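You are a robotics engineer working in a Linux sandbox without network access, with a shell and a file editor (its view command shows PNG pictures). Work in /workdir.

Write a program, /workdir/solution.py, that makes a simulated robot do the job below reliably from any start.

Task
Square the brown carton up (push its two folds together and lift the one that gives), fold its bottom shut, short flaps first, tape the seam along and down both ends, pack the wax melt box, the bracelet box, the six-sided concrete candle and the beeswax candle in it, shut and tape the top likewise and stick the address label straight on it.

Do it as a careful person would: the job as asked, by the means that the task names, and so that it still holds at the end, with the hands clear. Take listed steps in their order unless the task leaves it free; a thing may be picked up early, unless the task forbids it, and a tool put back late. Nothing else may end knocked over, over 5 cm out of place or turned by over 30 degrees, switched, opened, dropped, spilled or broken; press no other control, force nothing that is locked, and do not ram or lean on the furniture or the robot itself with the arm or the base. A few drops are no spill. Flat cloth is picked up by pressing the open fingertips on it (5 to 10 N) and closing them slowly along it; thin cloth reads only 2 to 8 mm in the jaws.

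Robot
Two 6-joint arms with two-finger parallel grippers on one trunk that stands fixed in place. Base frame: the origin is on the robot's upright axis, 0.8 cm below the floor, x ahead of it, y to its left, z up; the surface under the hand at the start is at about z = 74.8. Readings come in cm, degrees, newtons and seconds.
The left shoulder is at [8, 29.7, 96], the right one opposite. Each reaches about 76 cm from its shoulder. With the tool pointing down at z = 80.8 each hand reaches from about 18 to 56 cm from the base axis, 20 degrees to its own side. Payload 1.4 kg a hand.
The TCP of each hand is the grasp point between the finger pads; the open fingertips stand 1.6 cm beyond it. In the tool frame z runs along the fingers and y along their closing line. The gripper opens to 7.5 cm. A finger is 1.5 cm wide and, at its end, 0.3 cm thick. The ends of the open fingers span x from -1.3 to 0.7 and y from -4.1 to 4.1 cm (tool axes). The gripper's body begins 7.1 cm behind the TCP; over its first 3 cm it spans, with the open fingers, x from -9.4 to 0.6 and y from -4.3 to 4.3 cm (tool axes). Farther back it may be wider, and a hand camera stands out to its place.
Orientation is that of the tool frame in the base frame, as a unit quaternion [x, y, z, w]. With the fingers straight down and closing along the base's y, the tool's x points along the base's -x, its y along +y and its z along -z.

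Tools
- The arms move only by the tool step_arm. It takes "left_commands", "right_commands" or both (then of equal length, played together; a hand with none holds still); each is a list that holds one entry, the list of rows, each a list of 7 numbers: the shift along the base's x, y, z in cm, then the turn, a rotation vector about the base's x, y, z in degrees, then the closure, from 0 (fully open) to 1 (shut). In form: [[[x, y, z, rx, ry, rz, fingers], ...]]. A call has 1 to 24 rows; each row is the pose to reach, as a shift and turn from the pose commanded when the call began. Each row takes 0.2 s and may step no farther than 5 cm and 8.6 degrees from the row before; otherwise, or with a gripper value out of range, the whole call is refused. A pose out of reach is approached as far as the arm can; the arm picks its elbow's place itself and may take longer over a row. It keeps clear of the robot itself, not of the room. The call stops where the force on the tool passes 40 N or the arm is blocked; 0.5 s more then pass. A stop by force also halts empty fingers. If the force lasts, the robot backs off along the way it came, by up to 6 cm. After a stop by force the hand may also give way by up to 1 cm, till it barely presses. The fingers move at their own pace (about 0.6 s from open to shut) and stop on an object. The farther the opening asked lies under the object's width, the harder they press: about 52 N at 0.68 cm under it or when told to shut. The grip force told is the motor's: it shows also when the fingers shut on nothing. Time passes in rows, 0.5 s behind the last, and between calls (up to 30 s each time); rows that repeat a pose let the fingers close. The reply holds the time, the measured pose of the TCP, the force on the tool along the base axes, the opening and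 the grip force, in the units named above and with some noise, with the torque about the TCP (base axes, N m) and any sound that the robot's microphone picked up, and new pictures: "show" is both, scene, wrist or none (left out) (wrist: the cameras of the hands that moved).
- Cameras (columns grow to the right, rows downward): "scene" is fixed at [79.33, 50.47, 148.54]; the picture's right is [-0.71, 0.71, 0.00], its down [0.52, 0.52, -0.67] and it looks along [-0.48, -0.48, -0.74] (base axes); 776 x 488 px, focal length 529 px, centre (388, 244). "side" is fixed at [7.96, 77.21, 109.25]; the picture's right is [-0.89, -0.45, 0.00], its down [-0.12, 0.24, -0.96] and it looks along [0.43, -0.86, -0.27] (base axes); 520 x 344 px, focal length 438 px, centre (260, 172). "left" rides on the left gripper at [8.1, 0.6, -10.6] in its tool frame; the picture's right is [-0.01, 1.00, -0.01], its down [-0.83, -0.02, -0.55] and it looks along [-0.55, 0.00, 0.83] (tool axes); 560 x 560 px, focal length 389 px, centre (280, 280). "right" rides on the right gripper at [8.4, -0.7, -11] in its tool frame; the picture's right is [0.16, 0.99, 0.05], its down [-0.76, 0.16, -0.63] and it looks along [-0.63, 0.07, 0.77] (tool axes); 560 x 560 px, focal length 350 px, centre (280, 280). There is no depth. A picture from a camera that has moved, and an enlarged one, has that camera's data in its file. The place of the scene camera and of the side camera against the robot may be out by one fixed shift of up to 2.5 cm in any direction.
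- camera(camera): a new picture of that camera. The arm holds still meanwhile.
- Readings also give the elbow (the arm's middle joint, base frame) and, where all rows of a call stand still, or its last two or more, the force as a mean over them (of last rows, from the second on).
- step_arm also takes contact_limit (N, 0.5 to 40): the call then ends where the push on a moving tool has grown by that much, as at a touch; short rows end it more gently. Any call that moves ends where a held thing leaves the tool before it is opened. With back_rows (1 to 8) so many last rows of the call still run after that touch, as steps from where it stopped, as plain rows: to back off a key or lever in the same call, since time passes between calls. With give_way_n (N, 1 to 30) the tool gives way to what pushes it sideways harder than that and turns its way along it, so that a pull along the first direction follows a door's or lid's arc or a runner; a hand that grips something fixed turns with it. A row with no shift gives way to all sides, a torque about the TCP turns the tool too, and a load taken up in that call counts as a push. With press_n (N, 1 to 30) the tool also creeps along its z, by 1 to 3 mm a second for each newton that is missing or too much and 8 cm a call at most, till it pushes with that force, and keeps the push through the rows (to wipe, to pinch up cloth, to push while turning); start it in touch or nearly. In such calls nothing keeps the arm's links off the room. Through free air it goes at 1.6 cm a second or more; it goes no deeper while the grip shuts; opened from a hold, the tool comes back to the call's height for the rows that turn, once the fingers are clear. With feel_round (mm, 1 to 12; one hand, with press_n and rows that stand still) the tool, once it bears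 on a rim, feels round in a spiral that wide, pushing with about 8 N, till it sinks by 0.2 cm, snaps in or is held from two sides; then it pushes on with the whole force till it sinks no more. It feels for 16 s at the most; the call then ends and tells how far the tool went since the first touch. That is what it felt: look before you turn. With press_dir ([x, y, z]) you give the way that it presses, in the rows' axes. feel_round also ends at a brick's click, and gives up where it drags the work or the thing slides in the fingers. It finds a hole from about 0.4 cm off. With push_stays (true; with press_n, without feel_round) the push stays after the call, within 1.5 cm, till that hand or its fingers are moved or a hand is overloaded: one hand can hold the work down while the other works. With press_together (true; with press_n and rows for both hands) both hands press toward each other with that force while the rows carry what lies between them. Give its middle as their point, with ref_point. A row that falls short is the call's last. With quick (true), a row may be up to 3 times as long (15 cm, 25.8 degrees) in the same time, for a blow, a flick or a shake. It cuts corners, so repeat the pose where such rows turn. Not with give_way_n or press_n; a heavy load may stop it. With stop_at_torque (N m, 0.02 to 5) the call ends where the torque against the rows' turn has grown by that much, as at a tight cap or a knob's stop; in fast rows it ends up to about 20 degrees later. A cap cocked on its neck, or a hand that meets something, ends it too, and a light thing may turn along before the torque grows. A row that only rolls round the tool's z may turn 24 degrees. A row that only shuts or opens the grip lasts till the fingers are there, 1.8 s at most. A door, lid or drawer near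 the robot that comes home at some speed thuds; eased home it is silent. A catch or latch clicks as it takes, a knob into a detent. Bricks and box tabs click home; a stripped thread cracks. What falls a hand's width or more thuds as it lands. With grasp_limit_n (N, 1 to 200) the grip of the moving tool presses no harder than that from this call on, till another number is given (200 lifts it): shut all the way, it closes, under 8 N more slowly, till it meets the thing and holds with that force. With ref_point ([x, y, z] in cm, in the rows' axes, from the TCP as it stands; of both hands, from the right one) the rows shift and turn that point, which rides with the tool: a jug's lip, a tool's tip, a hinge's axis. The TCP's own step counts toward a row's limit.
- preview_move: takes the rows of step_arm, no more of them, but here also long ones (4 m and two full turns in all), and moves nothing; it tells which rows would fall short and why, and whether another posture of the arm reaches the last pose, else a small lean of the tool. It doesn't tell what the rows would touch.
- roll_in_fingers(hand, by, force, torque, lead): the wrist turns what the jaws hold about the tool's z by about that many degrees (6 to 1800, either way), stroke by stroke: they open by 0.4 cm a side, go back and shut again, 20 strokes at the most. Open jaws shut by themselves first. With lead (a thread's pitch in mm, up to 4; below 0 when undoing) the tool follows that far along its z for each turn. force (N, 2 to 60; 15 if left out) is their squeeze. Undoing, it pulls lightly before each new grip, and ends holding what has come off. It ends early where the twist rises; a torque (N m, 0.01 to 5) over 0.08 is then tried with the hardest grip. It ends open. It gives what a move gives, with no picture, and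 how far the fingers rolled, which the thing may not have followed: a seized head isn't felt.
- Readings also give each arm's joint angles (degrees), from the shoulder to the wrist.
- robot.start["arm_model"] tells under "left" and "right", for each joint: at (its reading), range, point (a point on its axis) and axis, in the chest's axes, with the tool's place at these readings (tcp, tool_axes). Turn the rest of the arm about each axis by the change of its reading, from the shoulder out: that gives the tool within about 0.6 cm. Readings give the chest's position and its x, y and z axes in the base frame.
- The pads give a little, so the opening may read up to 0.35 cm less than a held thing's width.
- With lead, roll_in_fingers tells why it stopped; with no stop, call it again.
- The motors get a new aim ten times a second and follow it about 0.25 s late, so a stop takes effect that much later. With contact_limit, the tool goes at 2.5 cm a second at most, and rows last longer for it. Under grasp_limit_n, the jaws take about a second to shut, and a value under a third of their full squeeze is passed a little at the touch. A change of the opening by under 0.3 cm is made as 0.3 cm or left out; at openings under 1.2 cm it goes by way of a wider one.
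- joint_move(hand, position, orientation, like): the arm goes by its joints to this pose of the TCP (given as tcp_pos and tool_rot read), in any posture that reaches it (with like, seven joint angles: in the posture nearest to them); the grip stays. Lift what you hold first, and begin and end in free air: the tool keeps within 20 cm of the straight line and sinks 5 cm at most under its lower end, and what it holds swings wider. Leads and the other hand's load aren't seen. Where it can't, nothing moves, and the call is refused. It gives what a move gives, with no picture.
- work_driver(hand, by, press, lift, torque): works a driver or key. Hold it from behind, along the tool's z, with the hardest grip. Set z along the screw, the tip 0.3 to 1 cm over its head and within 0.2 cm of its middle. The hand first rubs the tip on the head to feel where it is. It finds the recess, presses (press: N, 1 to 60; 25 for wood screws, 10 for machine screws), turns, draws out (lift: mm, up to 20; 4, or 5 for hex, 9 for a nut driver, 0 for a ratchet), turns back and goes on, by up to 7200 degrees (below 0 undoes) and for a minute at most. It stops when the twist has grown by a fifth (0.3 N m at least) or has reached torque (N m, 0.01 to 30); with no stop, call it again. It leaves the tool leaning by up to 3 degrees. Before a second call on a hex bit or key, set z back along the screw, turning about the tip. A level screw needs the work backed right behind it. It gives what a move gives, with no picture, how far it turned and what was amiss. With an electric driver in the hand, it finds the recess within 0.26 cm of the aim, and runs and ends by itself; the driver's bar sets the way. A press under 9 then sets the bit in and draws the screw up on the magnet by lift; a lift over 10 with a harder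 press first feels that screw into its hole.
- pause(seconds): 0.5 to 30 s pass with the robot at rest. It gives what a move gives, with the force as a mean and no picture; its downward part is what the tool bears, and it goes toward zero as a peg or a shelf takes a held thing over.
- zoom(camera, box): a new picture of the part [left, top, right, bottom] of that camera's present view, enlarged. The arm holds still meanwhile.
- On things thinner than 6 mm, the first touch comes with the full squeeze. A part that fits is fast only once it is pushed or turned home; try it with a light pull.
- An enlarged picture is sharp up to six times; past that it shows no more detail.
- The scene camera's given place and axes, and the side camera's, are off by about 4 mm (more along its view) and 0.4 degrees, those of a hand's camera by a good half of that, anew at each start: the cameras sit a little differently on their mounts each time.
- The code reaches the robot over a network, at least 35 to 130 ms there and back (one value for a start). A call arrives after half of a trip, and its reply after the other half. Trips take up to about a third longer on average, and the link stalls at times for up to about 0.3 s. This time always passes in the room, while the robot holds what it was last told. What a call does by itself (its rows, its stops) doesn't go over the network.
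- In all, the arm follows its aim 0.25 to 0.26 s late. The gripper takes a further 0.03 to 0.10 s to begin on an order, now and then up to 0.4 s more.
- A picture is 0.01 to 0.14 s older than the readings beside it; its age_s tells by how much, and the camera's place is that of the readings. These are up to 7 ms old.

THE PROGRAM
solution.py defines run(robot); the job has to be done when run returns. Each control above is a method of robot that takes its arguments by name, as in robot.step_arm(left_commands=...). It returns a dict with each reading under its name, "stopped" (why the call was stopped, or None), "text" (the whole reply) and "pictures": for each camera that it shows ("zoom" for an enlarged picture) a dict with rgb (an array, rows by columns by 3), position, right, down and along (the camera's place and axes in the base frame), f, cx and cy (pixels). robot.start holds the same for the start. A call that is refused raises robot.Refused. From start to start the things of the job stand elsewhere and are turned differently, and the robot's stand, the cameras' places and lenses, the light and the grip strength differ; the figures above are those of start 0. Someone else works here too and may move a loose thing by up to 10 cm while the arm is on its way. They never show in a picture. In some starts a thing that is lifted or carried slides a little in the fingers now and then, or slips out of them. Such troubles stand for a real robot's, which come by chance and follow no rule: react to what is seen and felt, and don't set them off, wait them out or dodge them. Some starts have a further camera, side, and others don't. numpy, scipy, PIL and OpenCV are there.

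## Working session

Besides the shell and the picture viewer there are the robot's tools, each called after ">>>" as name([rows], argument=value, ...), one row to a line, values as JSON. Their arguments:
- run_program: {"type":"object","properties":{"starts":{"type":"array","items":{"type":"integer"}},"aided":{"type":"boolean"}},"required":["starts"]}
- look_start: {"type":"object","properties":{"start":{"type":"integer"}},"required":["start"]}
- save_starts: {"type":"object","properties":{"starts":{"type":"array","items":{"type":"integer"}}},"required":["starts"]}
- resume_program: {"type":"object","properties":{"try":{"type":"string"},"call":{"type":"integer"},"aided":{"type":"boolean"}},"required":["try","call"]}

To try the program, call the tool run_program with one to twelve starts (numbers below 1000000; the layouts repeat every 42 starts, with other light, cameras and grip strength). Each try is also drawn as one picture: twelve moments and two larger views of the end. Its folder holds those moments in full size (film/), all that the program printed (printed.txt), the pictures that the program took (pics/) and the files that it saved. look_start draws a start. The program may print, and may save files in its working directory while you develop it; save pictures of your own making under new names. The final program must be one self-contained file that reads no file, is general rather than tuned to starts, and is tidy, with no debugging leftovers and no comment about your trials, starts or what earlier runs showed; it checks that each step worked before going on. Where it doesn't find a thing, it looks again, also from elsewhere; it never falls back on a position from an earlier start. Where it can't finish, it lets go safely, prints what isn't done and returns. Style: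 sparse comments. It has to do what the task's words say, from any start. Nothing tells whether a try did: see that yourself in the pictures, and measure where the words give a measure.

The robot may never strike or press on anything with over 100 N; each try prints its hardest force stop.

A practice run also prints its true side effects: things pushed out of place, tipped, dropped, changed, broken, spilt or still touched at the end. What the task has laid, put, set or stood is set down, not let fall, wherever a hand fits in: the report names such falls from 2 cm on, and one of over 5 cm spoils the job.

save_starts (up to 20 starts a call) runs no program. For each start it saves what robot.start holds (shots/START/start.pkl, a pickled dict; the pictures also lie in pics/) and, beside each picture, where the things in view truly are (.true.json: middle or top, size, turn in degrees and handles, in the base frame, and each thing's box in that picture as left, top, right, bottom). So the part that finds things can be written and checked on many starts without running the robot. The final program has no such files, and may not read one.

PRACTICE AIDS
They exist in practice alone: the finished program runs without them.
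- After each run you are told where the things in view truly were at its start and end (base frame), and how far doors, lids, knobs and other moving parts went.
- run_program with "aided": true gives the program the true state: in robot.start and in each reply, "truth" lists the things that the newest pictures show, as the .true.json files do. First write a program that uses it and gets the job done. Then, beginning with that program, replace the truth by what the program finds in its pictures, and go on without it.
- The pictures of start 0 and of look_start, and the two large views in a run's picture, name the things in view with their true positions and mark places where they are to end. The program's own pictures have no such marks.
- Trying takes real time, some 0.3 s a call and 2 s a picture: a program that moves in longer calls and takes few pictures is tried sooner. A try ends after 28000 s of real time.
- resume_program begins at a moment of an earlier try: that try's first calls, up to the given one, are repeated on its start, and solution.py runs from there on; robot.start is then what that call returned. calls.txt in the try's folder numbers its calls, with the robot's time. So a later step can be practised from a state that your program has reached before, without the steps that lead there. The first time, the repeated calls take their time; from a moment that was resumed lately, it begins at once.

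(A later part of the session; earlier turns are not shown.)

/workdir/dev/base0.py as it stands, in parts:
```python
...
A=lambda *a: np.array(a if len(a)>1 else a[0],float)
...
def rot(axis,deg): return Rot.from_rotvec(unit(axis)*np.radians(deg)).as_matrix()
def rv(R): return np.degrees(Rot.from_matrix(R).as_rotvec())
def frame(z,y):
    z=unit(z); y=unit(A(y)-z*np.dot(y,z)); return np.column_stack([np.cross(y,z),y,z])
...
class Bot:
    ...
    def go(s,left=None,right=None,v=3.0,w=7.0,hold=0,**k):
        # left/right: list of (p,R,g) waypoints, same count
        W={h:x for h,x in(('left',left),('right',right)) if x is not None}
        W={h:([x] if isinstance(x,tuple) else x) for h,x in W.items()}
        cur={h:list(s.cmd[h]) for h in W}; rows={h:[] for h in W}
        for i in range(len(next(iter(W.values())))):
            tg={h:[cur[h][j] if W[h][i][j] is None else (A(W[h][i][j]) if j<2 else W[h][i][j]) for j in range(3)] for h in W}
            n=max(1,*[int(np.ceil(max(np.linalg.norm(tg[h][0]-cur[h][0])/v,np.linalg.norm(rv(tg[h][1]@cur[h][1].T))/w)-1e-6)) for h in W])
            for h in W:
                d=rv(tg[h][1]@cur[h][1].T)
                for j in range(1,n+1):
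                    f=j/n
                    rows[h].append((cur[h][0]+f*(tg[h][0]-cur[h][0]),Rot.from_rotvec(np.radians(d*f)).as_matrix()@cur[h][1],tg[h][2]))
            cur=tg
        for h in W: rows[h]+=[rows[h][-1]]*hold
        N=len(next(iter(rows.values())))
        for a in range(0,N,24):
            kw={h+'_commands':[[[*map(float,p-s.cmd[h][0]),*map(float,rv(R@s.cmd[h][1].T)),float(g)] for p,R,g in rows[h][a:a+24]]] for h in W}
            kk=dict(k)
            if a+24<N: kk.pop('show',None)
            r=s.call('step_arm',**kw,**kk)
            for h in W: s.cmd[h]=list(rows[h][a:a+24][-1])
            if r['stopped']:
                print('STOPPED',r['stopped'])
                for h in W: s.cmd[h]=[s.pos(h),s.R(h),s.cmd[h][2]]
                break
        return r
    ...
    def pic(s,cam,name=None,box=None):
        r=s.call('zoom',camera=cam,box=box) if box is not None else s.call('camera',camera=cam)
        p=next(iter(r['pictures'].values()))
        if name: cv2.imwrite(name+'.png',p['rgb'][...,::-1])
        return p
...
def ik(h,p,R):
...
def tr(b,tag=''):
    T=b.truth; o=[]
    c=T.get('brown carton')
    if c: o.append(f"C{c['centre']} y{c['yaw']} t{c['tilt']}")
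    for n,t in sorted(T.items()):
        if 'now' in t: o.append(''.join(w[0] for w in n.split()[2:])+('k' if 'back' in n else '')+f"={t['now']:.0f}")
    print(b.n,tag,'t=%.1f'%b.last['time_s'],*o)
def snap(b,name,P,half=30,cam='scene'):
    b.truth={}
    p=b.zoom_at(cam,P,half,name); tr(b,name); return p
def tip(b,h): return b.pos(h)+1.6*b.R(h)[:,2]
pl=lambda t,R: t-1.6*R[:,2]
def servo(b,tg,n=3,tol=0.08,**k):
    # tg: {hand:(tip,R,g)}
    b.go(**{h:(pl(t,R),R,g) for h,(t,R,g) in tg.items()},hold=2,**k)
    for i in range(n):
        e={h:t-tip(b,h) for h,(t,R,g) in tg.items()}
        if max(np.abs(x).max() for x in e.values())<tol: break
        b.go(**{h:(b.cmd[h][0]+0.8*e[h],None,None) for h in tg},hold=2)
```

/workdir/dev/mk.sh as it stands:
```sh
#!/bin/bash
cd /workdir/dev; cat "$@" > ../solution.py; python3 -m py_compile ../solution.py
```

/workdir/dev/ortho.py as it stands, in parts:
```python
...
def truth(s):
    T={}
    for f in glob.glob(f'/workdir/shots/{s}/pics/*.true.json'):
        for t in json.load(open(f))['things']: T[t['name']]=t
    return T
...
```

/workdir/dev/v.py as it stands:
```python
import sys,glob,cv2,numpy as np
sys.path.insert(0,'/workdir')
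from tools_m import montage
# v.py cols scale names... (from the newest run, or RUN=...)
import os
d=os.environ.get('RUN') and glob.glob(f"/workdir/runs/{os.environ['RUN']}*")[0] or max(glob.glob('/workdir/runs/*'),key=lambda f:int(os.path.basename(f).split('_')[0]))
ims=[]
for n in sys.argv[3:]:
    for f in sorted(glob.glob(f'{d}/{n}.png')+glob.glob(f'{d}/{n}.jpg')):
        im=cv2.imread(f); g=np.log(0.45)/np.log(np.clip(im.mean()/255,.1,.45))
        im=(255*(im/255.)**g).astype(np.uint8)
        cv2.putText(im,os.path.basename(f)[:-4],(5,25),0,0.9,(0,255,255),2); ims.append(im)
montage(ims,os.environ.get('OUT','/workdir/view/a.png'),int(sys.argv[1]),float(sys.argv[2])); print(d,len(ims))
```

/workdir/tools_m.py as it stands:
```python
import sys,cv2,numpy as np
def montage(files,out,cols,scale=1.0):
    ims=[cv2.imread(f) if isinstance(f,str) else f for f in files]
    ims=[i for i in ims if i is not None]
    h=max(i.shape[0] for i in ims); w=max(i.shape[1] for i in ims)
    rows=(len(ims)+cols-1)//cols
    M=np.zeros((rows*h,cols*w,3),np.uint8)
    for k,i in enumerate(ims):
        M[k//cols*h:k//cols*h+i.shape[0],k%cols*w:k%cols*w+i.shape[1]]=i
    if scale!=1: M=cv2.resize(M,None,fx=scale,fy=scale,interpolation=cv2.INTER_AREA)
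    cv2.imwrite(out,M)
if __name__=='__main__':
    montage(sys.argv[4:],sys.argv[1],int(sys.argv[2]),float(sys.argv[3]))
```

>>> run_program(starts=[1], aided=true)

```text
start 1: the program ran to its end; ended at 60 s after 46 calls; force stops 2, the hardest at 43 N; side effects: parcel tape gun is still touched; picture: runs/008_start1/film.png
truly, at the start (base frame, cm): brown carton middle [39.3, 11.7, 73.7], turned -92.0 degrees; wax melt box middle [46.1, 38.5, 74.8], turned -168.0 degrees; brown carton inside top [34.6, 11.9, 81.4], turned -92.0 degrees; bracelet box middle [60.2, 24.2, 75.0], turned -57.0 degrees; six-sided concrete candle middle [31.4, 34.4, 75.5], turned -82.0 degrees; beeswax candle middle [35.9, 46.3, 77.1], turned -26.0 degrees; address label middle [39.1, -45.5, 81.0], turned -99.0 degrees; brown carton back bottom flap middle [29.5, -2.9, 74.6], turned to 0.0 degrees (shut 90.0, open 0.0); brown carton right bottom flap middle [29.8, -6.0, 74.0], turned to -0.0 degrees (shut 90.0, open 0.0); brown carton back wall middle [38.6, -3.3, 74.6], turned to 178.0 degrees (shut 90.0, open 0.0); brown carton front bottom flap middle [30.2, 12.0, 73.7], turned to 0.0 degrees (shut 90.0, open 0.0); brown carton left bottom flap middle [30.7, 15.0, 74.3], turned to 0.0 degrees (shut 90.0, open 0.0); brown carton left wall middle [39.4, 14.7, 74.3], turned to 2.0 degrees (shut 90.0, open 0.0); brown carton back top flap middle [47.8, -3.7, 74.6], turned to 0.0 degrees (shut 90.0, open 0.0); brown carton right top flap middle [47.2, -6.7, 74.0], turned to -0.0 degrees (shut 90.0, open 0.0); brown carton front top flap middle [48.4, 11.3, 73.7], turned to 0.0 degrees (shut 90.0, open 0.0)
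truly, at the end (base frame, cm): brown carton middle [39.1, 10.1, 73.7], turned -92.0 degrees; wax melt box middle [46.1, 38.5, 74.8], turned -168.0 degrees; brown carton inside top [34.4, 10.3, 81.4], turned -92.0 degrees; bracelet box middle [60.2, 24.2, 75.0], turned -57.0 degrees; six-sided concrete candle middle [31.4, 34.4, 75.5], turned -82.0 degrees; beeswax candle middle [35.9, 46.3, 77.1], turned -26.0 degrees; address label middle [39.1, -45.5, 81.0], turned -99.0 degrees; brown carton right wall middle [38.4, -7.9, 74.0], turned to 2.0 degrees (shut 90.0, open 0.0); brown carton left wall middle [39.3, 13.1, 74.3], turned to 2.0 degrees (shut 90.0, open 0.0); brown carton back wall middle [38.5, -4.8, 74.6], turned to 178.0 degrees (shut 90.0, open 0.0); brown carton right bottom flap middle [29.6, -7.5, 74.0], turned to 0.0 degrees (shut 90.0, open 0.0); brown carton right top flap middle [47.1, -8.2, 74.0], turned to 0.1 degrees (shut 90.0, open 0.0); brown carton left top flap middle [48.0, 12.8, 74.3], turned to 0.0 degrees (shut 90.0, open 0.0); brown carton left bottom flap middle [30.5, 13.5, 74.3], turned to 0.0 degrees (shut 90.0, open 0.0); brown carton back bottom flap middle [29.4, -4.4, 74.6], turned to 0.0 degrees (shut 90.0, open 0.0); red tape gun middle [33.0, -32.4, 76.4], turned 27.0 degrees
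truly, parts that move: brown carton back bottom flap turns from 90 (shut) to 0 (open) degrees: 0 at the start, 0 to 0 on the way, 0 at the end; brown carton right bottom flap turns from 90 (shut) to 0 (open) degrees: -0 at the start, -0 to -0 on the way, 0 at the end; brown carton back wall turns from 90 (shut) to 0 (open) degrees: 178 at the start, 178 to 178 on the way, 178 at the end; brown carton front bottom flap turns from 90 (shut) to 0 (open) degrees: 0 at the start, 0 to 0 on the way, 0 at the end; brown carton left bottom flap turns from 90 (shut) to 0 (open) degrees: 0 at the start, 0 to 0 on the way, 0 at the end; brown carton left wall turns from 90 (shut) to 0 (open) degrees: 2 at the start, 2 to 2 on the way, 2 at the end; brown carton back top flap turns from 90 (shut) to 0 (open) degrees: 0 at the start, 0 to 0 on the way, 0 at the end; brown carton right top flap turns from 90 (shut) to 0 (open) degrees: -0 at the start, -0 to 0.1 on the way, 0.1 at the end
  -0.14] [1.6, 26.1, 25.9] [-2.5, -20.0, 12.7]
STOPPED stopped in row 3 (left hand): the force on the tool passed its limit at 41 N (the readings are from after the stop); the commanded pose is now the measured one
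30  t=40.9 C[39.1, 10.8, 73.9] y-93.0 t1 bbfk=0 btfk=0 bwk=178 fbf=0 ftf=0 lbf=0 ltf=0 lw=2 rbf=0 rtf=0
    [2.0] [ 0.38 10.13  0.29] [ -1.94 -25.65  -0.12] [2.8, 3.8, 6.9] [0.7, -7.7, 10.0]
31 s3 t=40.9 C[39.1, 10.8, 73.9] y-93.0 t1 bbfk=0 bwk=178 fbf=0 lbf=0 ltf=0 lw=2 rbf=0 rtf=0
32  t=42.6 C[39.2, 11.1, 73.7] y-93.0 t0 bbfk=0 btfk=0 bwk=178 fbf=0 lbf=0 ltf=0 lw=2 rbf=0 rtf=0
tips [ 0.01 11.73  0.3 ] [ -1.06 -25.58   1.45]
37  t=48.9 C[39.2, 11.2, 73.7] y-93.0 t0 bbfk=0 btfk=0 bwk=178 fbf=0 lbf=0 ltf=0 lw=2 rbf=0 rtf=0
    [2.0] [-0.02 11.63  0.26] [ -1.24 -25.11   1.45] [0.8, 19.3, 23.6] [-0.5, 0.9, 30.7]
38  t=50.1 C[39.2, 11.2, 73.7] y-93.0 t0 bbfk=0 btfk=0 bwk=178 fbf=0 lbf=0 ltf=0 lw=2 rbf=0 rtf=0
    [2.0] [-0.14 11.3   0.22] [ -1.25 -24.54   1.37] [1.9, 20.8, 26.1] [0.0, 0.7, 30.5]
39  t=51.3 C[39.2, 11.2, 73.7] y-93.0 t0 bbfk=0 btfk=0 bwk=178 fbf=0 lbf=0 ltf=0 lw=2 rbf=0 rtf=0
    [2.0] [-0.19 10.86  0.15] [ -1.3  -24.22   1.21] [2.0, 21.8, 28.0] [0.6, -2.9, 31.2]
STOPPED stopped in row 3 (left hand): the force on the tool passed its limit at 43 N (the readings are from after the stop); the commanded pose is now the measured one
40  t=52.6 C[39.2, 11.2, 73.7] y-93.0 t0 bbfk=0 btfk=0 bwk=178 fbf=0 lbf=0 ltf=0 lw=2 rbf=0 rtf=0
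    [2.0] [ 0.14 10.86  0.4 ] [ -1.03 -24.2    1.37] [3.9, 4.7, 6.3] [4.0, -1.7, 11.2]
41  t=53.8 C[39.2, 11.2, 73.7] y-93.0 t0 bbfk=0 btfk=0 bwk=178 fbf=0 lbf=0 ltf=0 lw=2 rbf=0 rtf=0
    [2.0] [ 0.09 10.65  0.37] [ -1.41 -23.58   1.4 ] [5.3, 9.8, 8.9] [0.1, -3.0, 6.7]
42  t=55.0 C[39.2, 11.1, 73.7] y-93.0 t0 bbfk=0 btfk=0 bwk=178 fbf=0 lbf=0 ltf=0 lw=2 rbf=0 rtf=0
    [2.0] [ 0.07 10.4   0.32] [ -1.56 -22.91   1.39] [4.3, 12.7, 12.7] [1.1, -2.1, 4.4]
43  t=56.2 C[39.2, 10.8, 73.7] y-93.0 t0 bbfk=0 btfk=0 bwk=178 fbf=0 lbf=0 ltf=0 lw=2 rbf=0 rtf=0
    [2.0] [ 0.01 10.05  0.32] [ -1.59 -22.3    1.34] [1.1, 13.2, 14.8] [-2.2, -1.6, 5.3]
44  t=57.4 C[39.2, 10.4, 73.7] y-93.0 t0 bbfk=0 btfk=0 bwk=178 fbf=0 lbf=0 ltf=0 lw=2 rbf=0 rtf=0
    [2.0] [-0.02  9.62  0.29] [ -1.47 -21.74   1.21] [4.2, 13.1, 15.7] [-3.9, -0.8, 2.8]
45 s1 t=57.4 C[39.2, 10.3, 73.7] y-93.0 t0 bbfk=0 btfk=0 bwk=178 fbf=0 lbf=0 ltf=0 lw=2 rbf=0 rtf=0
46  t=59.8 C[39.1, 10.1, 73.7] y-92.0 t0 bbfk=0 btfk=0 bwk=178 fbf=0 lbf=0 ltf=0 lw=2 rbf=0 rtf=0
```

```bash
cd /workdir; python3 dev/v.py 3 0.6 's?'; head -n 30 runs/008*/printed.txt | grep -v '^[0-9]'
```

```text
/workdir/runs/008_start1 3
tips [ 0.55 11.6   0.45] [ -0.81 -26.29   1.08]
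    [2.0] [ 0.53 11.31  0.44] [ -1.03 -25.74   1.14] [3.5, 7.0, 4.5] [0.7, -1.5, -3.6]
    [2.0] [ 0.5  10.83  0.39] [ -1.04 -25.06   1.28] [3.0, 7.5, 7.6] [-1.3, -0.3, -1.3]
    [2.0] [ 0.44 10.23  0.42] [ -1.13 -24.52   1.36] [5.2, 8.9, 6.2] [1.2, -1.2, -2.6]
    [2.0] [0.38 9.78 0.37] [ -1.13 -23.91   1.48] [5.4, 10.4, 9.4] [-1.3, -2.6, -1.4]
    [2.0] [0.34 9.29 0.38] [ -0.99 -23.28   1.58] [2.9, 10.4, 10.5] [-4.2, -1.4, 1.9]
    [2.0] [0.32 8.91 0.37] [ -0.93 -22.58   1.66] [2.6, 9.4, 10.3] [-2.8, -0.8, 1.8]
    [2.0] [0.31 8.21 0.38] [ -0.93 -21.98   1.62] [3.8, 9.1, 9.9] [-3.7, -2.4, 3.0]
    [2.0] [0.31 7.5  0.38] [ -0.94 -21.34   1.59] [1.8, 9.3, 9.7] [-3.7, -1.3, 2.7]
tips [ 0.33 11.45  0.34] [ -0.87 -26.22   0.84]
    [2.0] [ 0.4  11.12  0.33] [ -1.1  -25.87   0.77] [0.2, 8.9, 9.9] [2.0, -0.5, 6.2]
    [2.0] [ 0.45 10.75  0.34] [ -1.42 -25.4    0.63] [1.3, 10.5, 11.3] [-1.5, -2.7, 4.6]
    [2.0] [ 0.47 10.42  0.34] [ -1.5  -25.21   0.46] [-1.5, 13.0, 12.1] [-2.9, -4.0, 4.9]
    [2.0] [ 0.42 10.32  0.27] [ -1.56 -25.1    0.28] [4.5, 16.9, 15.4] [-3.5, -6.8, 6.7]
    [2.0] [ 0.39 10.24  0.25] [ -1.62 -24.96   0.14] [3.4, 19.5, 18.7] [-1.1, -10.8, 9.6]
```

```bash
cd /workdir/dev && cat >> base0.py <<'E'
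def touch(b,hs,d=-Z,f=5,step=0.25,n=16,verbose=False):
    F0={h:A(b.last[h+'_contact_force']) for h in hs}; out={}; log={h:[] for h in hs}
    for i in range(n):
        act=[h for h in hs if h not in out]
        if not act: break
        b.go(**{h:(b.cmd[h][0]+d*step,None,None) for h in act},hold=2)
        for h in act:
            F=A(b.last[h+'_contact_force'])
            if i==1: F0[h]=F
            log[h].append((round(float(tip(b,h)@d),2),round(float(-F@d),1)))
            if i>1 and -(F-F0[h])@d>f: out[h]=tip(b,h)
    if verbose: print(log)
    return out
E
cat > e2.py <<'E'
def run(robot):
    b=Bot(robot)
    T=b.truth; C=T['brown carton']; c=A(C['centre']); zt=C['foot_top_z'][0]
    u=A(np.cos(np.radians(C['yaw'])),np.sin(np.radians(C['yaw'])),0); a=np.cross(Z,u)
    c[2]=zt
    Rt=lambda t: frame(-Z*np.cos(np.radians(t))+u*np.sin(np.radians(t)),-u)
    RL=Rt(35);RR=Rt(-35)
    b.go(right=(pl(c+u*27+10*Z,RR),RR,1),left=(pl(c-u*12+10*Z,RL),RL,1))
    servo(b,{'left':(c-u*11.9+1.5*Z,RL,1),'right':(c+u*27+1.5*Z,RR,1)})
    o=touch(b,['left','right'],verbose=True)
    zl,zr=o['left'][2]-zt+.12,o['right'][2]-zt+.12; print(zl,zr)
    for hl,hr in ((.1,.6),(.1,.35),(.1,.1)):
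        c=A(b.truth['brown carton']['centre']);c[2]=zt
        b.go(left=(pl(c-u*12+1.5*Z,RL),RL,None),right=(pl(c+u*27+1.5*Z,RR),RR,None),v=1,hold=2); tr(b)
        servo(b,{'left':(c-u*11.3+(hl+zl)*Z,RL,1),'right':(c+u*26.2+(hr+zr)*Z,RR,1)})
        print('tips',tip(b,'left')-c,tip(b,'right')-c)
        for i in range(8):
            b.go(left=(b.cmd['left'][0]+u*.6,None,None),right=(b.cmd['right'][0]-u*.6,None,None),hold=2)
            print('   ',[t['now'] for n,t in b.truth.items() if 'left wall' in n],b.truth['brown carton']['centre'],tip(b,'left')-c,tip(b,'right')-c,b.last['left_contact_force'],b.last['right_contact_force'])
            if b.truth['brown carton left wall']['now']>6: break
        b.pic('left',f'l{int(hr*10)}',[200,120,360,280]);b.pic('right',f'r{int(hr*10)}',[200,120,360,280])
        snap(b,f's{int(hr*10)}',c+u*7)
E
./mk.sh base0.py e2.py
```

```text
(no output)
```

>>> run_program(starts=[14], aided=true)

```text
start 14: the program ran to its end; ended at 60 s after 57 calls; force stops 3, the hardest at 48 N; side effects: parcel carton is still touched; parcel carton right is still touched; picture: runs/009_start14/film.png
truly, at the start (base frame, cm): brown carton middle [35.3, 4.8, 74.8], turned -86.0 degrees; wax melt box middle [58.3, 13.4, 75.8], turned -3.0 degrees; brown carton inside top [30.6, 4.4, 82.4], turned -86.0 degrees; bracelet box middle [45.9, 27.5, 76.0], turned 102.0 degrees; six-sided concrete candle middle [31.4, 29.8, 76.7], turned 82.0 degrees; beeswax candle middle [39.4, 43.0, 78.3], turned 68.0 degrees; address label middle [41.3, -48.3, 82.1], turned -92.0 degrees; brown carton back bottom flap middle [27.3, -10.8, 75.7], turned to 0.0 degrees (shut 90.0, open 0.0); brown carton back wall middle [36.4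, -10.2, 75.7], turned to 178.0 degrees (shut 90.0, open 0.0); brown carton front bottom flap middle [26.2, 4.1, 74.8], turned to 0.0 degrees (shut 90.0, open 0.0); brown carton left bottom flap middle [26.4, 7.2, 75.4], turned to 0.0 degrees (shut 90.0, open 0.0); brown carton left wall middle [35.1, 7.8, 75.4], turned to 2.0 degrees (shut 90.0, open 0.0); brown carton back top flap middle [45.5, -9.5, 75.7], turned to 0.0 degrees (shut 90.0, open 0.0); brown carton right top flap middle [45.3, -12.6, 75.0], turned to -0.0 degrees (shut 90.0, open 0.0); brown carton left top flap middle [43.9, 8.4, 75.4], turned to 0.0 degrees (shut 90.0, open 0.0); brown carton front top flap middle [44.5, 5.4, 74.8], turned to 0.0 degrees (shut 90.0, open 0.0)
truly, at the end (base frame, cm): brown carton middle [35.9, 4.6, 74.8], turned -86.0 degrees; wax melt box middle [58.3, 13.4, 75.8], turned -3.0 degrees; brown carton inside top [31.2, 4.2, 82.5], turned -86.0 degrees; bracelet box middle [45.9, 27.5, 76.0], turned 102.0 degrees; six-sided concrete candle middle [31.4, 29.8, 76.7], turned 82.0 degrees; beeswax candle middle [39.4, 43.0, 78.3], turned 68.0 degrees; address label middle [41.3, -48.3, 82.1], turned -92.0 degrees; brown carton right wall middle [37.3, -13.4, 75.0], turned to 2.0 degrees (shut 90.0, open 0.0); brown carton left wall middle [35.7, 7.6, 75.4], turned to 2.0 degrees (shut 90.0, open 0.0); brown carton left bottom flap middle [27.0, 6.9, 75.4], turned to 0.0 degrees (shut 90.0, open 0.0); brown carton back wall middle [37.0, -10.4, 75.7], turned to 178.0 degrees (shut 90.0, open 0.0); brown carton right bottom flap middle [28.6, -14.0, 75.0], turned to -0.0 degrees (shut 90.0, open 0.0); brown carton right top flap middle [46.0, -12.8, 75.0], turned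 to 0.0 degrees (shut 90.0, open 0.0); brown carton left top flap middle [44.4, 8.2, 75.4], turned to 0.0 degrees (shut 90.0, open 0.0); brown carton front bottom flap middle [26.8, 3.9, 74.8], turned to 0.0 degrees (shut 90.0, open 0.0); brown carton back bottom flap middle [27.9, -11.1, 75.7], turned to 0.0 degrees (shut 90.0, open 0.0)
truly, parts that move: brown carton back bottom flap turns from 90 (shut) to 0 (open) degrees: 0 at the start, 0 to 0 on the way, 0 at the end; brown carton back wall turns from 90 (shut) to 0 (open) degrees: 178 at the start, 178 to 178 on the way, 178 at the end; brown carton front bottom flap turns from 90 (shut) to 0 (open) degrees: 0 at the start, 0 to 0 on the way, 0 at the end; brown carton left bottom flap turns from 90 (shut) to 0 (open) degrees: 0 at the start, 0 to 0 on the way, 0 at the end; brown carton left wall turns from 90 (shut) to 0 (open) degrees: 2 at the start, 2 to 2 on the way, 2 at the end; brown carton back top flap turns from 90 (shut) to 0 (open) degrees: 0 at the start, 0 to 0 on the way, 0 at the end; brown carton right top flap turns from 90 (shut) to 0 (open) degrees: -0 at the start, -0 to -0 on the way, 0 at the end; brown carton left top flap turns from 90 (shut) to 0 (open) degrees: 0 at the start, 0 to 0 on the way, 0 at the end
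 t0 bbfk=0 btfk=0 bwk=178 fbf=0 ftf=0 lbf=0 ltf=0 lw=2 rtf=-0
tips [-0.71 11.27 -0.08] [  1.89 -26.17   0.31]
    [2.0] [35.4, 4.6, 74.8] [-0.93 10.74 -0.06] [  1.62 -25.7    0.33] [-0.3, 0.8, -0.7] [5.2, -2.3, -3.8]
    [2.0] [35.4, 4.6, 74.8] [-1.01 10.4  -0.17] [  1.61 -25.3    0.11] [-1.1, 3.7, -0.2] [4.5, -5.0, -2.6]
    [2.0] [35.4, 4.6, 74.9] [-1.07 10.29 -0.21] [  1.62 -25.25   0.03] [-0.8, 11.1, 5.8] [3.7, -7.9, 1.2]
    [2.0] [35.4, 4.6, 74.9] [-1.14 10.23 -0.25] [  1.6  -25.17  -0.  ] [0.5, 18.3, 14.2] [4.0, -13.4, 6.0]
    [2.0] [35.4, 4.6, 74.9] [-1.15 10.16 -0.29] [  1.56 -25.08  -0.05] [-0.8, 23.6, 19.2] [4.0, -16.7, 12.1]
STOPPED stopped in row 3 (left hand): the force on the tool passed its limit at 43 N (the readings are from after the stop); the commanded pose is now the measured one
    [2.0] [35.4, 4.6, 74.9] [-1.1  10.39 -0.24] [  1.58 -25.32  -0.04] [0.1, 6.3, 5.1] [0.0, -5.2, 3.8]
    [2.0] [35.4, 4.6, 74.8] [-1.16 10.33 -0.26] [  1.6  -25.29  -0.04] [0.3, 13.2, 11.3] [3.9, -10.1, 7.7]
    [2.0] [35.4, 4.6, 74.8] [-1.2  10.24 -0.28] [  1.56 -25.23  -0.07] [0.2, 17.4, 18.0] [5.0, -13.1, 11.0]
43 s3 t=45.8 C[35.4, 4.6, 74.8] y-85.0 t0 bbfk=0 btfk=0 bwk=178 fbf=0 ftf=0 lbf=0 ltf=0 lw=2 rtf=-0
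44  t=47.8 C[35.5, 4.2, 74.8] y-85.0 t0 bbfk=0 btfk=0 bwk=178 fbf=0 ftf=0 lbf=0 ltf=0 lw=2 rtf=-0
tips [-0.76 11.19 -0.06] [  1.82 -26.11   0.15]
    [2.0] [35.5, 4.3, 74.8] [-0.81 10.69 -0.02] [  1.73 -25.54   0.11] [0.8, 1.0, 2.2] [1.2, -1.9, 0.6]
    [2.0] [35.6, 4.5, 74.8] [-0.9  10.36 -0.15] [  1.62 -25.24   0.02] [0.3, 3.7, 2.9] [4.7, -7.0, 2.1]
    [2.0] [35.7, 4.5, 74.8] [-0.96 10.28 -0.24] [  1.57 -25.15  -0.  ] [-1.7, 13.0, 9.9] [4.7, -11.2, 6.0]
    [2.0] [35.8, 4.5, 74.8] [-1.03 10.19 -0.27] [  1.54 -25.11  -0.05] [-0.1, 21.4, 19.0] [4.2, -15.4, 11.2]
    [2.0] [35.9, 4.5, 74.8] [-1.71 10.09 -0.26] [  1.51 -25.04  -0.09] [-1.4, 25.0, 22.3] [3.4, -21.2, 15.7]
STOPPED stopped in row 3 (left hand): the force on the tool passed its limit at 48 N (the readings are from after the stop); the commanded pose is now the measured one
    [2.0] [35.9, 4.6, 74.8] [-1.64 10.29 -0.23] [  1.57 -25.29  -0.06] [-4.3, 5.0, 6.1] [-0.7, -1.6, 6.3]
    [2.0] [35.9, 4.6, 74.8] [-1.67 10.26 -0.23] [  1.53 -25.22  -0.05] [-1.4, 12.0, 9.6] [5.6, -11.0, 8.2]
    [2.0] [35.9, 4.6, 74.8] [-1.73 10.18 -0.27] [  1.5  -25.17  -0.1 ] [0.7, 17.3, 17.4] [2.9, -15.3, 11.9]
57 s1 t=59.4 C[35.9, 4.6, 74.8] y-86.0 t0 bbfk=0 btfk=0 bwk=178 fbf=0 ftf=0 lbf=0 ltf=0 lw=2 rtf=0
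```

```bash
cd /workdir; python3 dev/v.py 3 0.6 'l?' 'r?' 's?'; head -n 16 runs/009*/printed.txt | grep -v '^[0-9]'
```

```text
/workdir/runs/009_start14 9
{'left': [(-75.85, 2.2), (-75.67, 2.8), (-75.39, 3.3), (-75.11, 2.0), (-74.89, 2.7), (-74.59, 2.0), (-74.42, 3.0), (-74.34, 10.0)], 'right': [(-75.88, 1.6), (-75.69, 1.9), (-75.38, 3.0), (-75.15, 2.4), (-74.9, 3.1), (-74.59, 3.8), (-74.54, 7.8)]}
-0.13984240392519098 0.05886146664945613
tips [-0.78 11.29 -0.06] [  1.91 -26.16   0.63]
    [2.0] [35.3, 4.8, 74.8] [-0.83 10.6  -0.01] [  1.84 -25.6    0.57] [2.5, 1.2, -0.3] [1.6, -0.7, -0.6]
    [2.0] [35.4, 4.7, 74.8] [-0.91 10.4  -0.23] [  1.73 -25.35   0.29] [-3.4, 4.0, 1.3] [3.5, -5.0, -2.0]
    [2.0] [35.4, 4.7, 74.9] [-0.96 10.31 -0.24] [  1.83 -25.25   0.03] [0.2, 12.0, 7.2] [3.3, -6.6, -2.5]
    [2.0] [35.4, 4.7, 74.9] [-1.02 10.25 -0.24] [  1.8  -25.18  -0.02] [0.4, 19.1, 15.4] [4.9, -12.3, 2.7]
    [2.0] [35.4, 4.7, 74.9] [-1.06 10.16 -0.31] [  1.78 -25.09  -0.04] [-1.5, 25.0, 22.5] [4.4, -15.3, 7.3]
STOPPED stopped in row 3 (left hand): the force on the tool passed its limit at 48 N (the readings are from after the stop); the commanded pose is now the measured one
    [2.0] [35.4, 4.7, 74.9] [-0.96 10.41 -0.28] [  1.82 -25.38  -0.04] [2.0, 4.2, 6.6] [-0.4, -2.3, 3.4]
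    [2.0] [35.4, 4.7, 74.9] [-1.01 10.33 -0.29] [  1.79 -25.31  -0.05] [0.9, 13.9, 12.2] [5.8, -8.9, 7.2]
    [2.0] [35.4, 4.7, 74.9] [-1.07 10.29 -0.29] [  1.76 -25.25  -0.07] [0.1, 19.1, 18.9] [4.5, -12.4, 11.2]
tips [-0.71 11.27 -0.08] [  1.89 -26.17   0.31]
```

View /workdir/view/a.png

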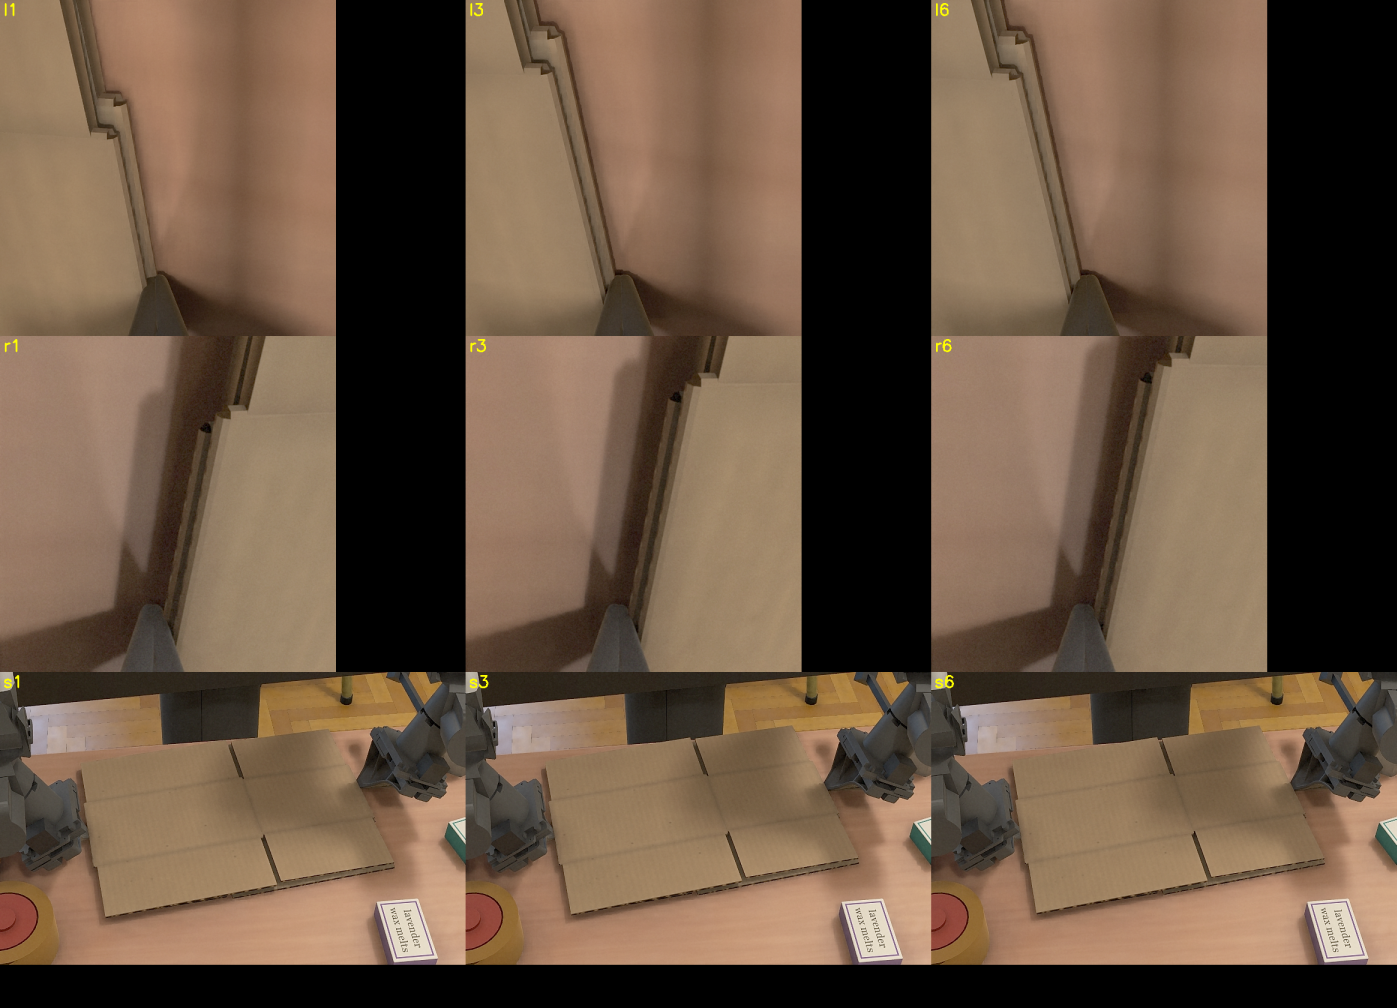

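```bash
cd /workdir/dev && python3 - <<'E'
s=open('base0.py').read()
s=s.replace("""            for h in W: s.cmd[h]=list(rows[h][a:a+24][-1])
""","""            for h in W: s.cmd[h]=list(rows[h][a:a+24][-1])
            with open('log.pkl','ab') as f: pickle.dump((s.n,{h:list(s.cmd[h]) for h in s.cmd},{k:v for k,v in r.items() if k!='pictures'}),f)
            for k_,v_ in r.items():
                if 'reach' in k_ or 'sound' in k_ or 'heard' in k_: print(s.n,'!!',k_,v_)
""")
s+='''
def fk(h,q,jac=False):
    sg=1 if h=='left' else -1
    P=A([6,30*sg,96],[8,30*sg,96],[8,30*sg,122.4],[32.5,30*sg,128.4],[39.9,30*sg,128.4],[43.4,30*sg,128.4],[56.53,30*sg,124.0])
    ax=A([0,0,-sg],[0,1,0],[0,1,0],[0,1,0],[0,0,sg],[-sg,0,0])
    R=A([0,0,1],[0,1,0],[-1,0,0]); d=A(q)-A(0,0,90,0,90,0)
    for i in range(6):
        M=rot(ax[i],d[i]); P[i+1:]=(P[i+1:]-P[i])@M.T+P[i]; ax[i+1:]=ax[i+1:]@M.T; R=M@R
    if jac: return np.vstack([np.cross(ax,P[6]-P[:6]).T/100,ax.T])
    return P[6],R
def wall(b):
    for n,t in b.truth.items():
        if 'left wall' in n or 'right wall' in n: return t['now']
        if 'back wall' in n: return round(180-t['now'],1)
'''
open('base0.py','w').write(s)
E
cat > e2.py <<'E'
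KP=A(80,80,80,40,14,14)
def loaded(h,t,R,F):
    p=pl(t,R); q,m=ik(h,p,R); J=fk(h,q,True)
    tau=J.T@np.r_[F,np.cross(t-p,F)/100]
    return fk(h,q+np.degrees(tau/KP))
def run(robot):
    b=Bot(robot)
    T=b.truth; C=T['brown carton']; c=A(C['centre']); zt=C['foot_top_z'][0]
    u=A(np.cos(np.radians(C['yaw'])),np.sin(np.radians(C['yaw'])),0); a=np.cross(Z,u)
    c[2]=zt
    Rt=lambda t: frame(-Z*np.cos(np.radians(t))+u*np.sin(np.radians(t)),-u)
    RL=Rt(10);RR=Rt(-10)
    b.go(right=(pl(c+u*27+10*Z,RR),RR,1),left=(pl(c-u*12+10*Z,RL),RL,1))
    for tl,tR in ((10,-10),(18,-2),(25,-15)):
        RL=Rt(tl);RR=Rt(tR)
        c=A(b.truth['brown carton']['centre']);c[2]=zt
        b.go(left=(pl(c-u*12.5+1.5*Z,RL),RL,None),right=(pl(c+u*27.5+1.5*Z,RR),RR,None),v=1,hold=2); tr(b)
        servo(b,{'left':(c-u*11.5+0.0*Z,RL,1),'right':(c+u*26.5+0.2*Z,RR,1)})
        for F,lift in ((0,0),(4,0),(8,0),(8,1.5),(12,1.5),(16,1.5),(20,1.5),(24,1.5),(28,1.5)):
            b.go(left=(*loaded('left',c-u*10.7+lift*.3*Z,RL,u*F),1),right=(*loaded('right',c+u*25.7+(lift+.2)*Z,RR,-u*F),1),v=.6,hold=2)
            print(F,wall(b),b.truth['brown carton']['centre'],(tip(b,'left')-c).round(1),(tip(b,'right')-c).round(1),rv(b.R('left')@RL.T)[0].round(),rv(b.R('right')@RR.T)[0].round(),b.last['left_contact_force'],b.last['right_contact_force'])
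            if wall(b)>6: break
        snap(b,f's{tl}',c+u*7)
        b.go(left=(pl(c-u*10.7,RL),RL,None),right=(pl(c+u*25.7+.3*Z,RR),RR,None),v=1,hold=2); tr(b)
E
./mk.sh base0.py e2.py; python3 -c "
exec(open('base0.py').read())
for h in ('left','right'):
    q=A(10,30,90,40,70,25);p,R=fk(h,q);print(ik(h,p,R))"
```

```text
(array([10., 30., 90., 40., 70., 25.]), np.float64(45.000000000000014))
(array([10., 30., 90., 40., 70., 25.]), np.float64(45.000000000000014))
```

>>> run_program(starts=[14], aided=true)

```text
start 14: the program ran to its end; ended at 67 s after 45 calls; force stops 0; side effects: parcel carton is still touched; parcel carton right is still touched; picture: runs/010_start14/film.png
truly, at the start (base frame, cm): brown carton middle [35.3, 4.8, 74.8], turned -86.0 degrees; wax melt box middle [58.3, 13.4, 75.8], turned -3.0 degrees; brown carton inside top [30.6, 4.4, 82.4], turned -86.0 degrees; bracelet box middle [45.9, 27.5, 76.0], turned 102.0 degrees; six-sided concrete candle middle [31.4, 29.8, 76.7], turned 82.0 degrees; beeswax candle middle [39.4, 43.0, 78.3], turned 68.0 degrees; address label middle [41.3, -48.3, 82.1], turned -92.0 degrees; brown carton back bottom flap middle [27.3, -10.8, 75.7], turned to 0.0 degrees (shut 90.0, open 0.0); brown carton back wall middle [36.4, -10.2, 75.7], turned to 178.0 degrees (shut 90.0, open 0.0); brown carton front bottom flap middle [26.2, 4.1, 74.8], turned to 0.0 degrees (shut 90.0, open 0.0); brown carton left bottom flap middle [26.4, 7.2, 75.4], turned to 0.0 degrees (shut 90.0, open 0.0); brown carton left wall middle [35.1, 7.8, 75.4], turned to 2.0 degrees (shut 90.0, open 0.0); brown carton back top flap middle [45.5, -9.5, 75.7], turned to 0.0 degrees (shut 90.0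, open 0.0); brown carton right top flap middle [45.3, -12.6, 75.0], turned to -0.0 degrees (shut 90.0, open 0.0); brown carton left top flap middle [43.9, 8.4, 75.4], turned to 0.0 degrees (shut 90.0, open 0.0); brown carton front top flap middle [44.5, 5.4, 74.8], turned to 0.0 degrees (shut 90.0, open 0.0)
truly, at the end (base frame, cm): brown carton middle [35.2, 4.4, 75.0], turned -85.0 degrees; wax melt box middle [58.3, 13.4, 75.8], turned -3.0 degrees; brown carton inside top [30.4, 3.9, 82.6], turned -85.0 degrees; bracelet box middle [45.9, 27.5, 76.0], turned 102.0 degrees; six-sided concrete candle middle [31.4, 29.8, 76.7], turned 82.0 degrees; beeswax candle middle [39.4, 43.0, 78.3], turned 68.0 degrees; address label middle [41.3, -48.3, 82.1], turned -92.0 degrees; brown carton right wall middle [36.6, -13.6, 75.1], turned to 2.1 degrees (shut 90.0, open 0.0); brown carton left wall middle [34.9, 7.4, 75.7], turned to 2.1 degrees (shut 90.0, open 0.0); brown carton back wall middle [36.4, -10.6, 75.8], turned to 177.9 degrees (shut 90.0, open 0.0); brown carton left bottom flap middle [26.2, 6.7, 75.6], turned to 0.0 degrees (shut 90.0, open 0.0); brown carton right top flap middle [45.3, -12.9, 75.3], turned to 0.3 degrees (shut 90.0, open 0.0); brown carton right bottom flap middle [27.9, -14.3, 75.0], turned to 0.1 degrees (shut 90.0, open 0.0); brown carton left top flap middle [43.6, 8.1, 75.9], turned to -0.0 degrees (shut 90.0, open 0.0); brown carton back top flap middle [45.5, -9.8, 76.0], turned to 0.0 degrees (shut 90.0, open 0.0); brown carton back bottom flap middle [27.3, -11.3, 75.7], turned to 0.0 degrees (shut 90.0, open 0.0)
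truly, parts that move: brown carton back bottom flap turns from 90 (shut) to 0 (open) degrees: 0 at the start, 0 to 0 on the way, 0 at the end; brown carton back wall turns from 90 (shut) to 0 (open) degrees: 178 at the start, 173.5 to 178 on the way, 177.9 at the end; brown carton front bottom flap turns from 90 (shut) to 0 (open) degrees: 0 at the start, 0 to 0.2 on the way, 0.2 at the end; brown carton left bottom flap turns from 90 (shut) to 0 (open) degrees: 0 at the start, 0 to 0 on the way, 0 at the end; brown carton left wall turns from 90 (shut) to 0 (open) degrees: 2 at the start, 2 to 6.5 on the way, 2.1 at the end; brown carton back top flap turns from 90 (shut) to 0 (open) degrees: 0 at the start, 0 to 0 on the way, 0 at the end; brown carton right top flap turns from 90 (shut) to 0 (open) degrees: -0 at the start, -0 to 0.3 on the way, 0.3 at the end; brown carton left top flap turns from 90 (shut) to 0 (open) degrees: 0 at the start, 0 to 0 on the way, -0 at the end
5.3, 4.6, 74.8] y-85.0 t0 bbfk=0 btfk=0 bwk=178 fbf=0 ftf=0 lbf=0 ltf=0 lw=2 rtf=-0
17  t=27.3 C[35.3, 4.6, 74.8] y-85.0 t0 bbfk=0 btfk=0 bwk=178 fbf=0 ftf=0 lbf=0 ltf=0 lw=2 rtf=-0
0 2.0 [35.3, 4.6, 74.8] [-0.9 10.9  0. ] [  1.6 -25.8   0.2] 0.0 0.0 [-4.2, 1.6, 1.9] [1.7, -0.9, 1.0]
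4 2.0 [35.3, 4.6, 74.8] [-0.8 10.7  0.1] [  1.6 -25.6   0.2] 1.0 -1.0 [-0.3, 5.5, -0.1] [-1.2, -5.8, -0.7]
8 2.0 [34.9, 4.7, 74.8] [-1.3 10.7  0.2] [  1.4 -25.4   0.3] 1.0 -1.0 [1.7, 10.4, -2.1] [-3.3, -11.4, -0.6]
8 2.0 [34.7, 4.7, 75.4] [-1.4 10.7  0.5] [  1.3 -25.4   1.7] 1.0 -1.0 [-0.3, 8.3, -5.3] [0.9, -10.4, -3.4]
12 2.0 [34.3, 4.7, 75.5] [-2.  10.6  0.7] [  1.  -25.2   1.9] 2.0 -1.0 [-2.2, 15.8, -6.0] [0.5, -15.2, -3.4]
16 2.0 [33.9, 4.8, 75.6] [-2.4 10.6  0.9] [  0.9 -25.    2.1] 3.0 -2.0 [-1.5, 19.1, -4.6] [-0.2, -20.0, -1.9]
20 2.0 [33.4, 4.9, 75.7] [-3.1 10.6  1. ] [  0.8 -24.8   2.2] 4.0 -2.0 [-5.8, 25.3, -3.3] [2.4, -23.7, -1.3]
24 2.0 [32.8, 5.0, 75.9] [-3.9 10.6  1.3] [  0.5 -24.6   2.3] 4.0 -3.0 [-2.4, 29.3, -5.5] [10.1, -26.0, -1.5]
STOPPED stopped in row 5 (right hand): the arm was blocked; the commanded pose is now the measured one
28 2.0 [32.0, 5.1, 76.0] [-5.  11.3  1.4] [  0.6 -25.    2.4] 7.0 -4.0 [-1.7, 3.8, -1.3] [1.3, -3.0, -0.4]
30 s18 t=45.1 C[32.0, 5.1, 76.0] y-81.0 t2 bbfk=0 btfk=0 bwk=178 fbf=0 ftf=0 lbf=0 ltf=0 lw=2 rtf=0
31  t=47.1 C[35.3, 4.5, 74.8] y-86.0 t0 bbfk=0 btfk=0 bwk=178 fbf=0 ftf=0 lbf=0 ltf=0 lw=2 rtf=0
32  t=48.7 C[35.4, 4.5, 74.8] y-86.0 t0 bbfk=0 btfk=0 bwk=178 fbf=0 ftf=0 lbf=0 ltf=0 lw=2 rtf=0
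0 2.0 [35.5, 4.3, 74.8] [-0.5 10.5 -0.1] [  1.7 -25.6   0.1] -0.0 -0.0 [-5.2, 2.9, 3.0] [3.0, -3.1, -0.4]
4 2.0 [35.5, 4.3, 74.9] [-0.6 10.4 -0.1] [  1.6 -25.5   0.1] 0.0 -1.0 [-2.9, 7.9, 0.2] [6.1, -8.5, -0.6]
8 2.0 [35.2, 4.4, 74.9] [-1.  10.3 -0. ] [  1.8 -25.3   0.1] 1.0 -1.0 [-5.5, 14.7, -0.2] [2.8, -12.7, 1.2]
8 2.0 [35.2, 4.4, 75.3] [-1.  10.3  0.2] [  1.6 -25.3   1.2] 1.0 -1.0 [1.6, 11.8, -4.9] [2.2, -11.4, -3.8]
12 2.0 [34.8, 4.5, 75.4] [-1.5 10.3  0.3] [  1.4 -25.1   1.4] 2.0 -2.0 [4.1, 16.4, -5.0] [-1.0, -17.3, -1.3]
16 2.0 [34.4, 4.6, 75.3] [-2.  10.3  0.3] [  1.2 -24.9   1.3] 3.0 -2.0 [-0.4, 20.9, -5.6] [6.6, -19.9, -2.0]
20 6.5 [34.0, 4.6, 75.0] [-2.5 10.2  0.4] [  1.  -24.7   1.3] 3.0 -3.0 [-0.3, 25.5, -3.7] [9.6, -25.3, -2.2]
44 s25 t=64.4 C[34.0, 4.6, 75.0] y-84.0 t1 bbfk=0 btfk=0 bwk=174 fbf=0 ftf=1 lbf=0 ltf=-0 lw=6 rtf=0
45  t=67.1 C[35.2, 4.4, 75.0] y-85.0 t1 bbfk=0 btfk=0 bwk=178 fbf=0 ftf=0 lbf=0 ltf=-0 lw=2 rtf=0
```

```bash
cd /workdir; head -n 14 runs/010*/printed.txt; cat > /tmp/t.py <<'E'
exec(open('/workdir/dev/base0.py').read())
import glob
def load(f):
    L=[]
    with open(f,'rb') as g:
        while 1:
            try: L.append(pickle.load(g))
            except EOFError: return L
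L=load(glob.glob('/workdir/runs/010*/log.pkl')[0])
for h in('left','right'):
    D=[];TT=[]
    for n,c,r in L:
        if r['stopped']: continue
        qc=ik(h,c[h][0],c[h][1])[0]; q=ik(h,r[h+'_tcp_pos'],Rot.from_quat(r[h+'_tool_rot']).as_matrix())[0]
        tau=-fk(h,q,True).T@np.r_[r[h+'_contact_force'],r[h+'_torque']]
        D.append(np.radians(qc-q));TT.append(tau)
    D=np.array(D);TT=np.array(TT)
    for j in range(6):
        k=np.polyfit(D[:,j],TT[:,j],1); print(h,j,k,np.std(TT[:,j]-np.polyval(k,D[:,j])).round(2),np.ptp(TT[:,j]).round(2))
E
python3 /tmp/t.py
```

```text
2  t=5.0 C[35.3, 4.8, 74.8] y-86.0 t0 bbfk=0 btfk=0 bwk=178 fbf=0 ftf=0 lbf=0 ltf=0 lw=2 rtf=-0
0 2.0 [35.3, 4.6, 74.8] [-0.8 10.7  0.1] [  1.6 -25.9   0.2] 0.0 -0.0 [-3.1, 2.2, 1.4] [3.9, 0.1, 0.0]
4 2.0 [35.3, 4.6, 74.8] [-0.9 10.6  0.2] [  1.6 -25.7   0.2] 0.0 -1.0 [-2.5, 5.7, -0.6] [-4.4, -5.9, -0.3]
8 2.0 [34.9, 4.7, 74.8] [-1.5 10.6  0.3] [  1.5 -25.4   0.2] 1.0 -1.0 [6.1, 8.6, -3.1] [-1.4, -11.0, -0.1]
8 2.0 [34.8, 4.7, 75.4] [-1.5 10.6  0.6] [  1.4 -25.4   1.5] 1.0 -1.0 [-0.5, 8.4, -4.7] [0.4, -9.9, -4.5]
12 2.0 [34.4, 4.8, 75.5] [-2.  10.7  0.9] [  1.2 -25.1   1.6] 2.0 -1.0 [-0.5, 14.3, -4.9] [7.4, -12.7, -3.2]
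16 2.0 [33.9, 4.9, 75.7] [-2.7 10.6  1.2] [  1.1 -24.9   1.7] 3.0 -2.0 [-4.0, 19.9, -3.7] [4.1, -18.9, -3.5]
20 2.0 [33.4, 5.0, 75.8] [-3.3 10.6  1.4] [  1.  -24.6   1.8] 4.0 -2.0 [-0.8, 23.1, -4.8] [4.9, -23.0, -3.4]
24 2.0 [32.6, 5.2, 76.0] [-4.3 10.7  1.8] [  1.  -24.3   1.9] 5.0 -2.0 [-5.8, 27.4, -6.2] [3.7, -28.1, -2.4]
28 2.0 [32.0, 5.3, 76.3] [-5.2 10.7  2.2] [  1. -24.   2.] 5.0 -2.0 [-9.3, 33.5, -5.3] [2.6, -32.9, -0.9]
15 s10 t=22.5 C[32.0, 5.3, 76.3] y-79.0 t0 bbfk=0 btfk=0 bwk=178 fbf=0 ftf=0 lbf=0 ltf=0 lw=2 rtf=-0
16  t=25.7 C[35.3, 4.6, 74.8] y-85.0 t0 bbfk=0 btfk=0 bwk=178 fbf=0 ftf=0 lbf=0 ltf=0 lw=2 rtf=-0
17  t=27.3 C[35.3, 4.6, 74.8] y-85.0 t0 bbfk=0 btfk=0 bwk=178 fbf=0 ftf=0 lbf=0 ltf=0 lw=2 rtf=-0
0 2.0 [35.3, 4.6, 74.8] [-0.9 10.9  0. ] [  1.6 -25.8   0.2] 0.0 0.0 [-4.2, 1.6, 1.9] [1.7, -0.9, 1.0]
left 0 [292.98   0.69] 0.92 7.69
left 1 [198.03  -0.38] 0.95 6.14
left 2 [240.5   -0.69] 1.53 10.89
left 3 [12.43 -0.28] 0.64 5.73
left 4 [14.18 -0.08] 0.24 5.1
left 5 [11.28  0.04] 0.09 1.4
right 0 [280.53   0.81] 1.33 10.78
right 1 [74.28 -0.35] 0.65 2.7
right 2 [-122.14   -1.26] 1.31 4.42
right 3 [ 5.19 -0.24] 0.87 2.98
right 4 [13.47 -0.13] 0.22 5.48
right 5 [10.74  0.04] 0.09 1.63
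```

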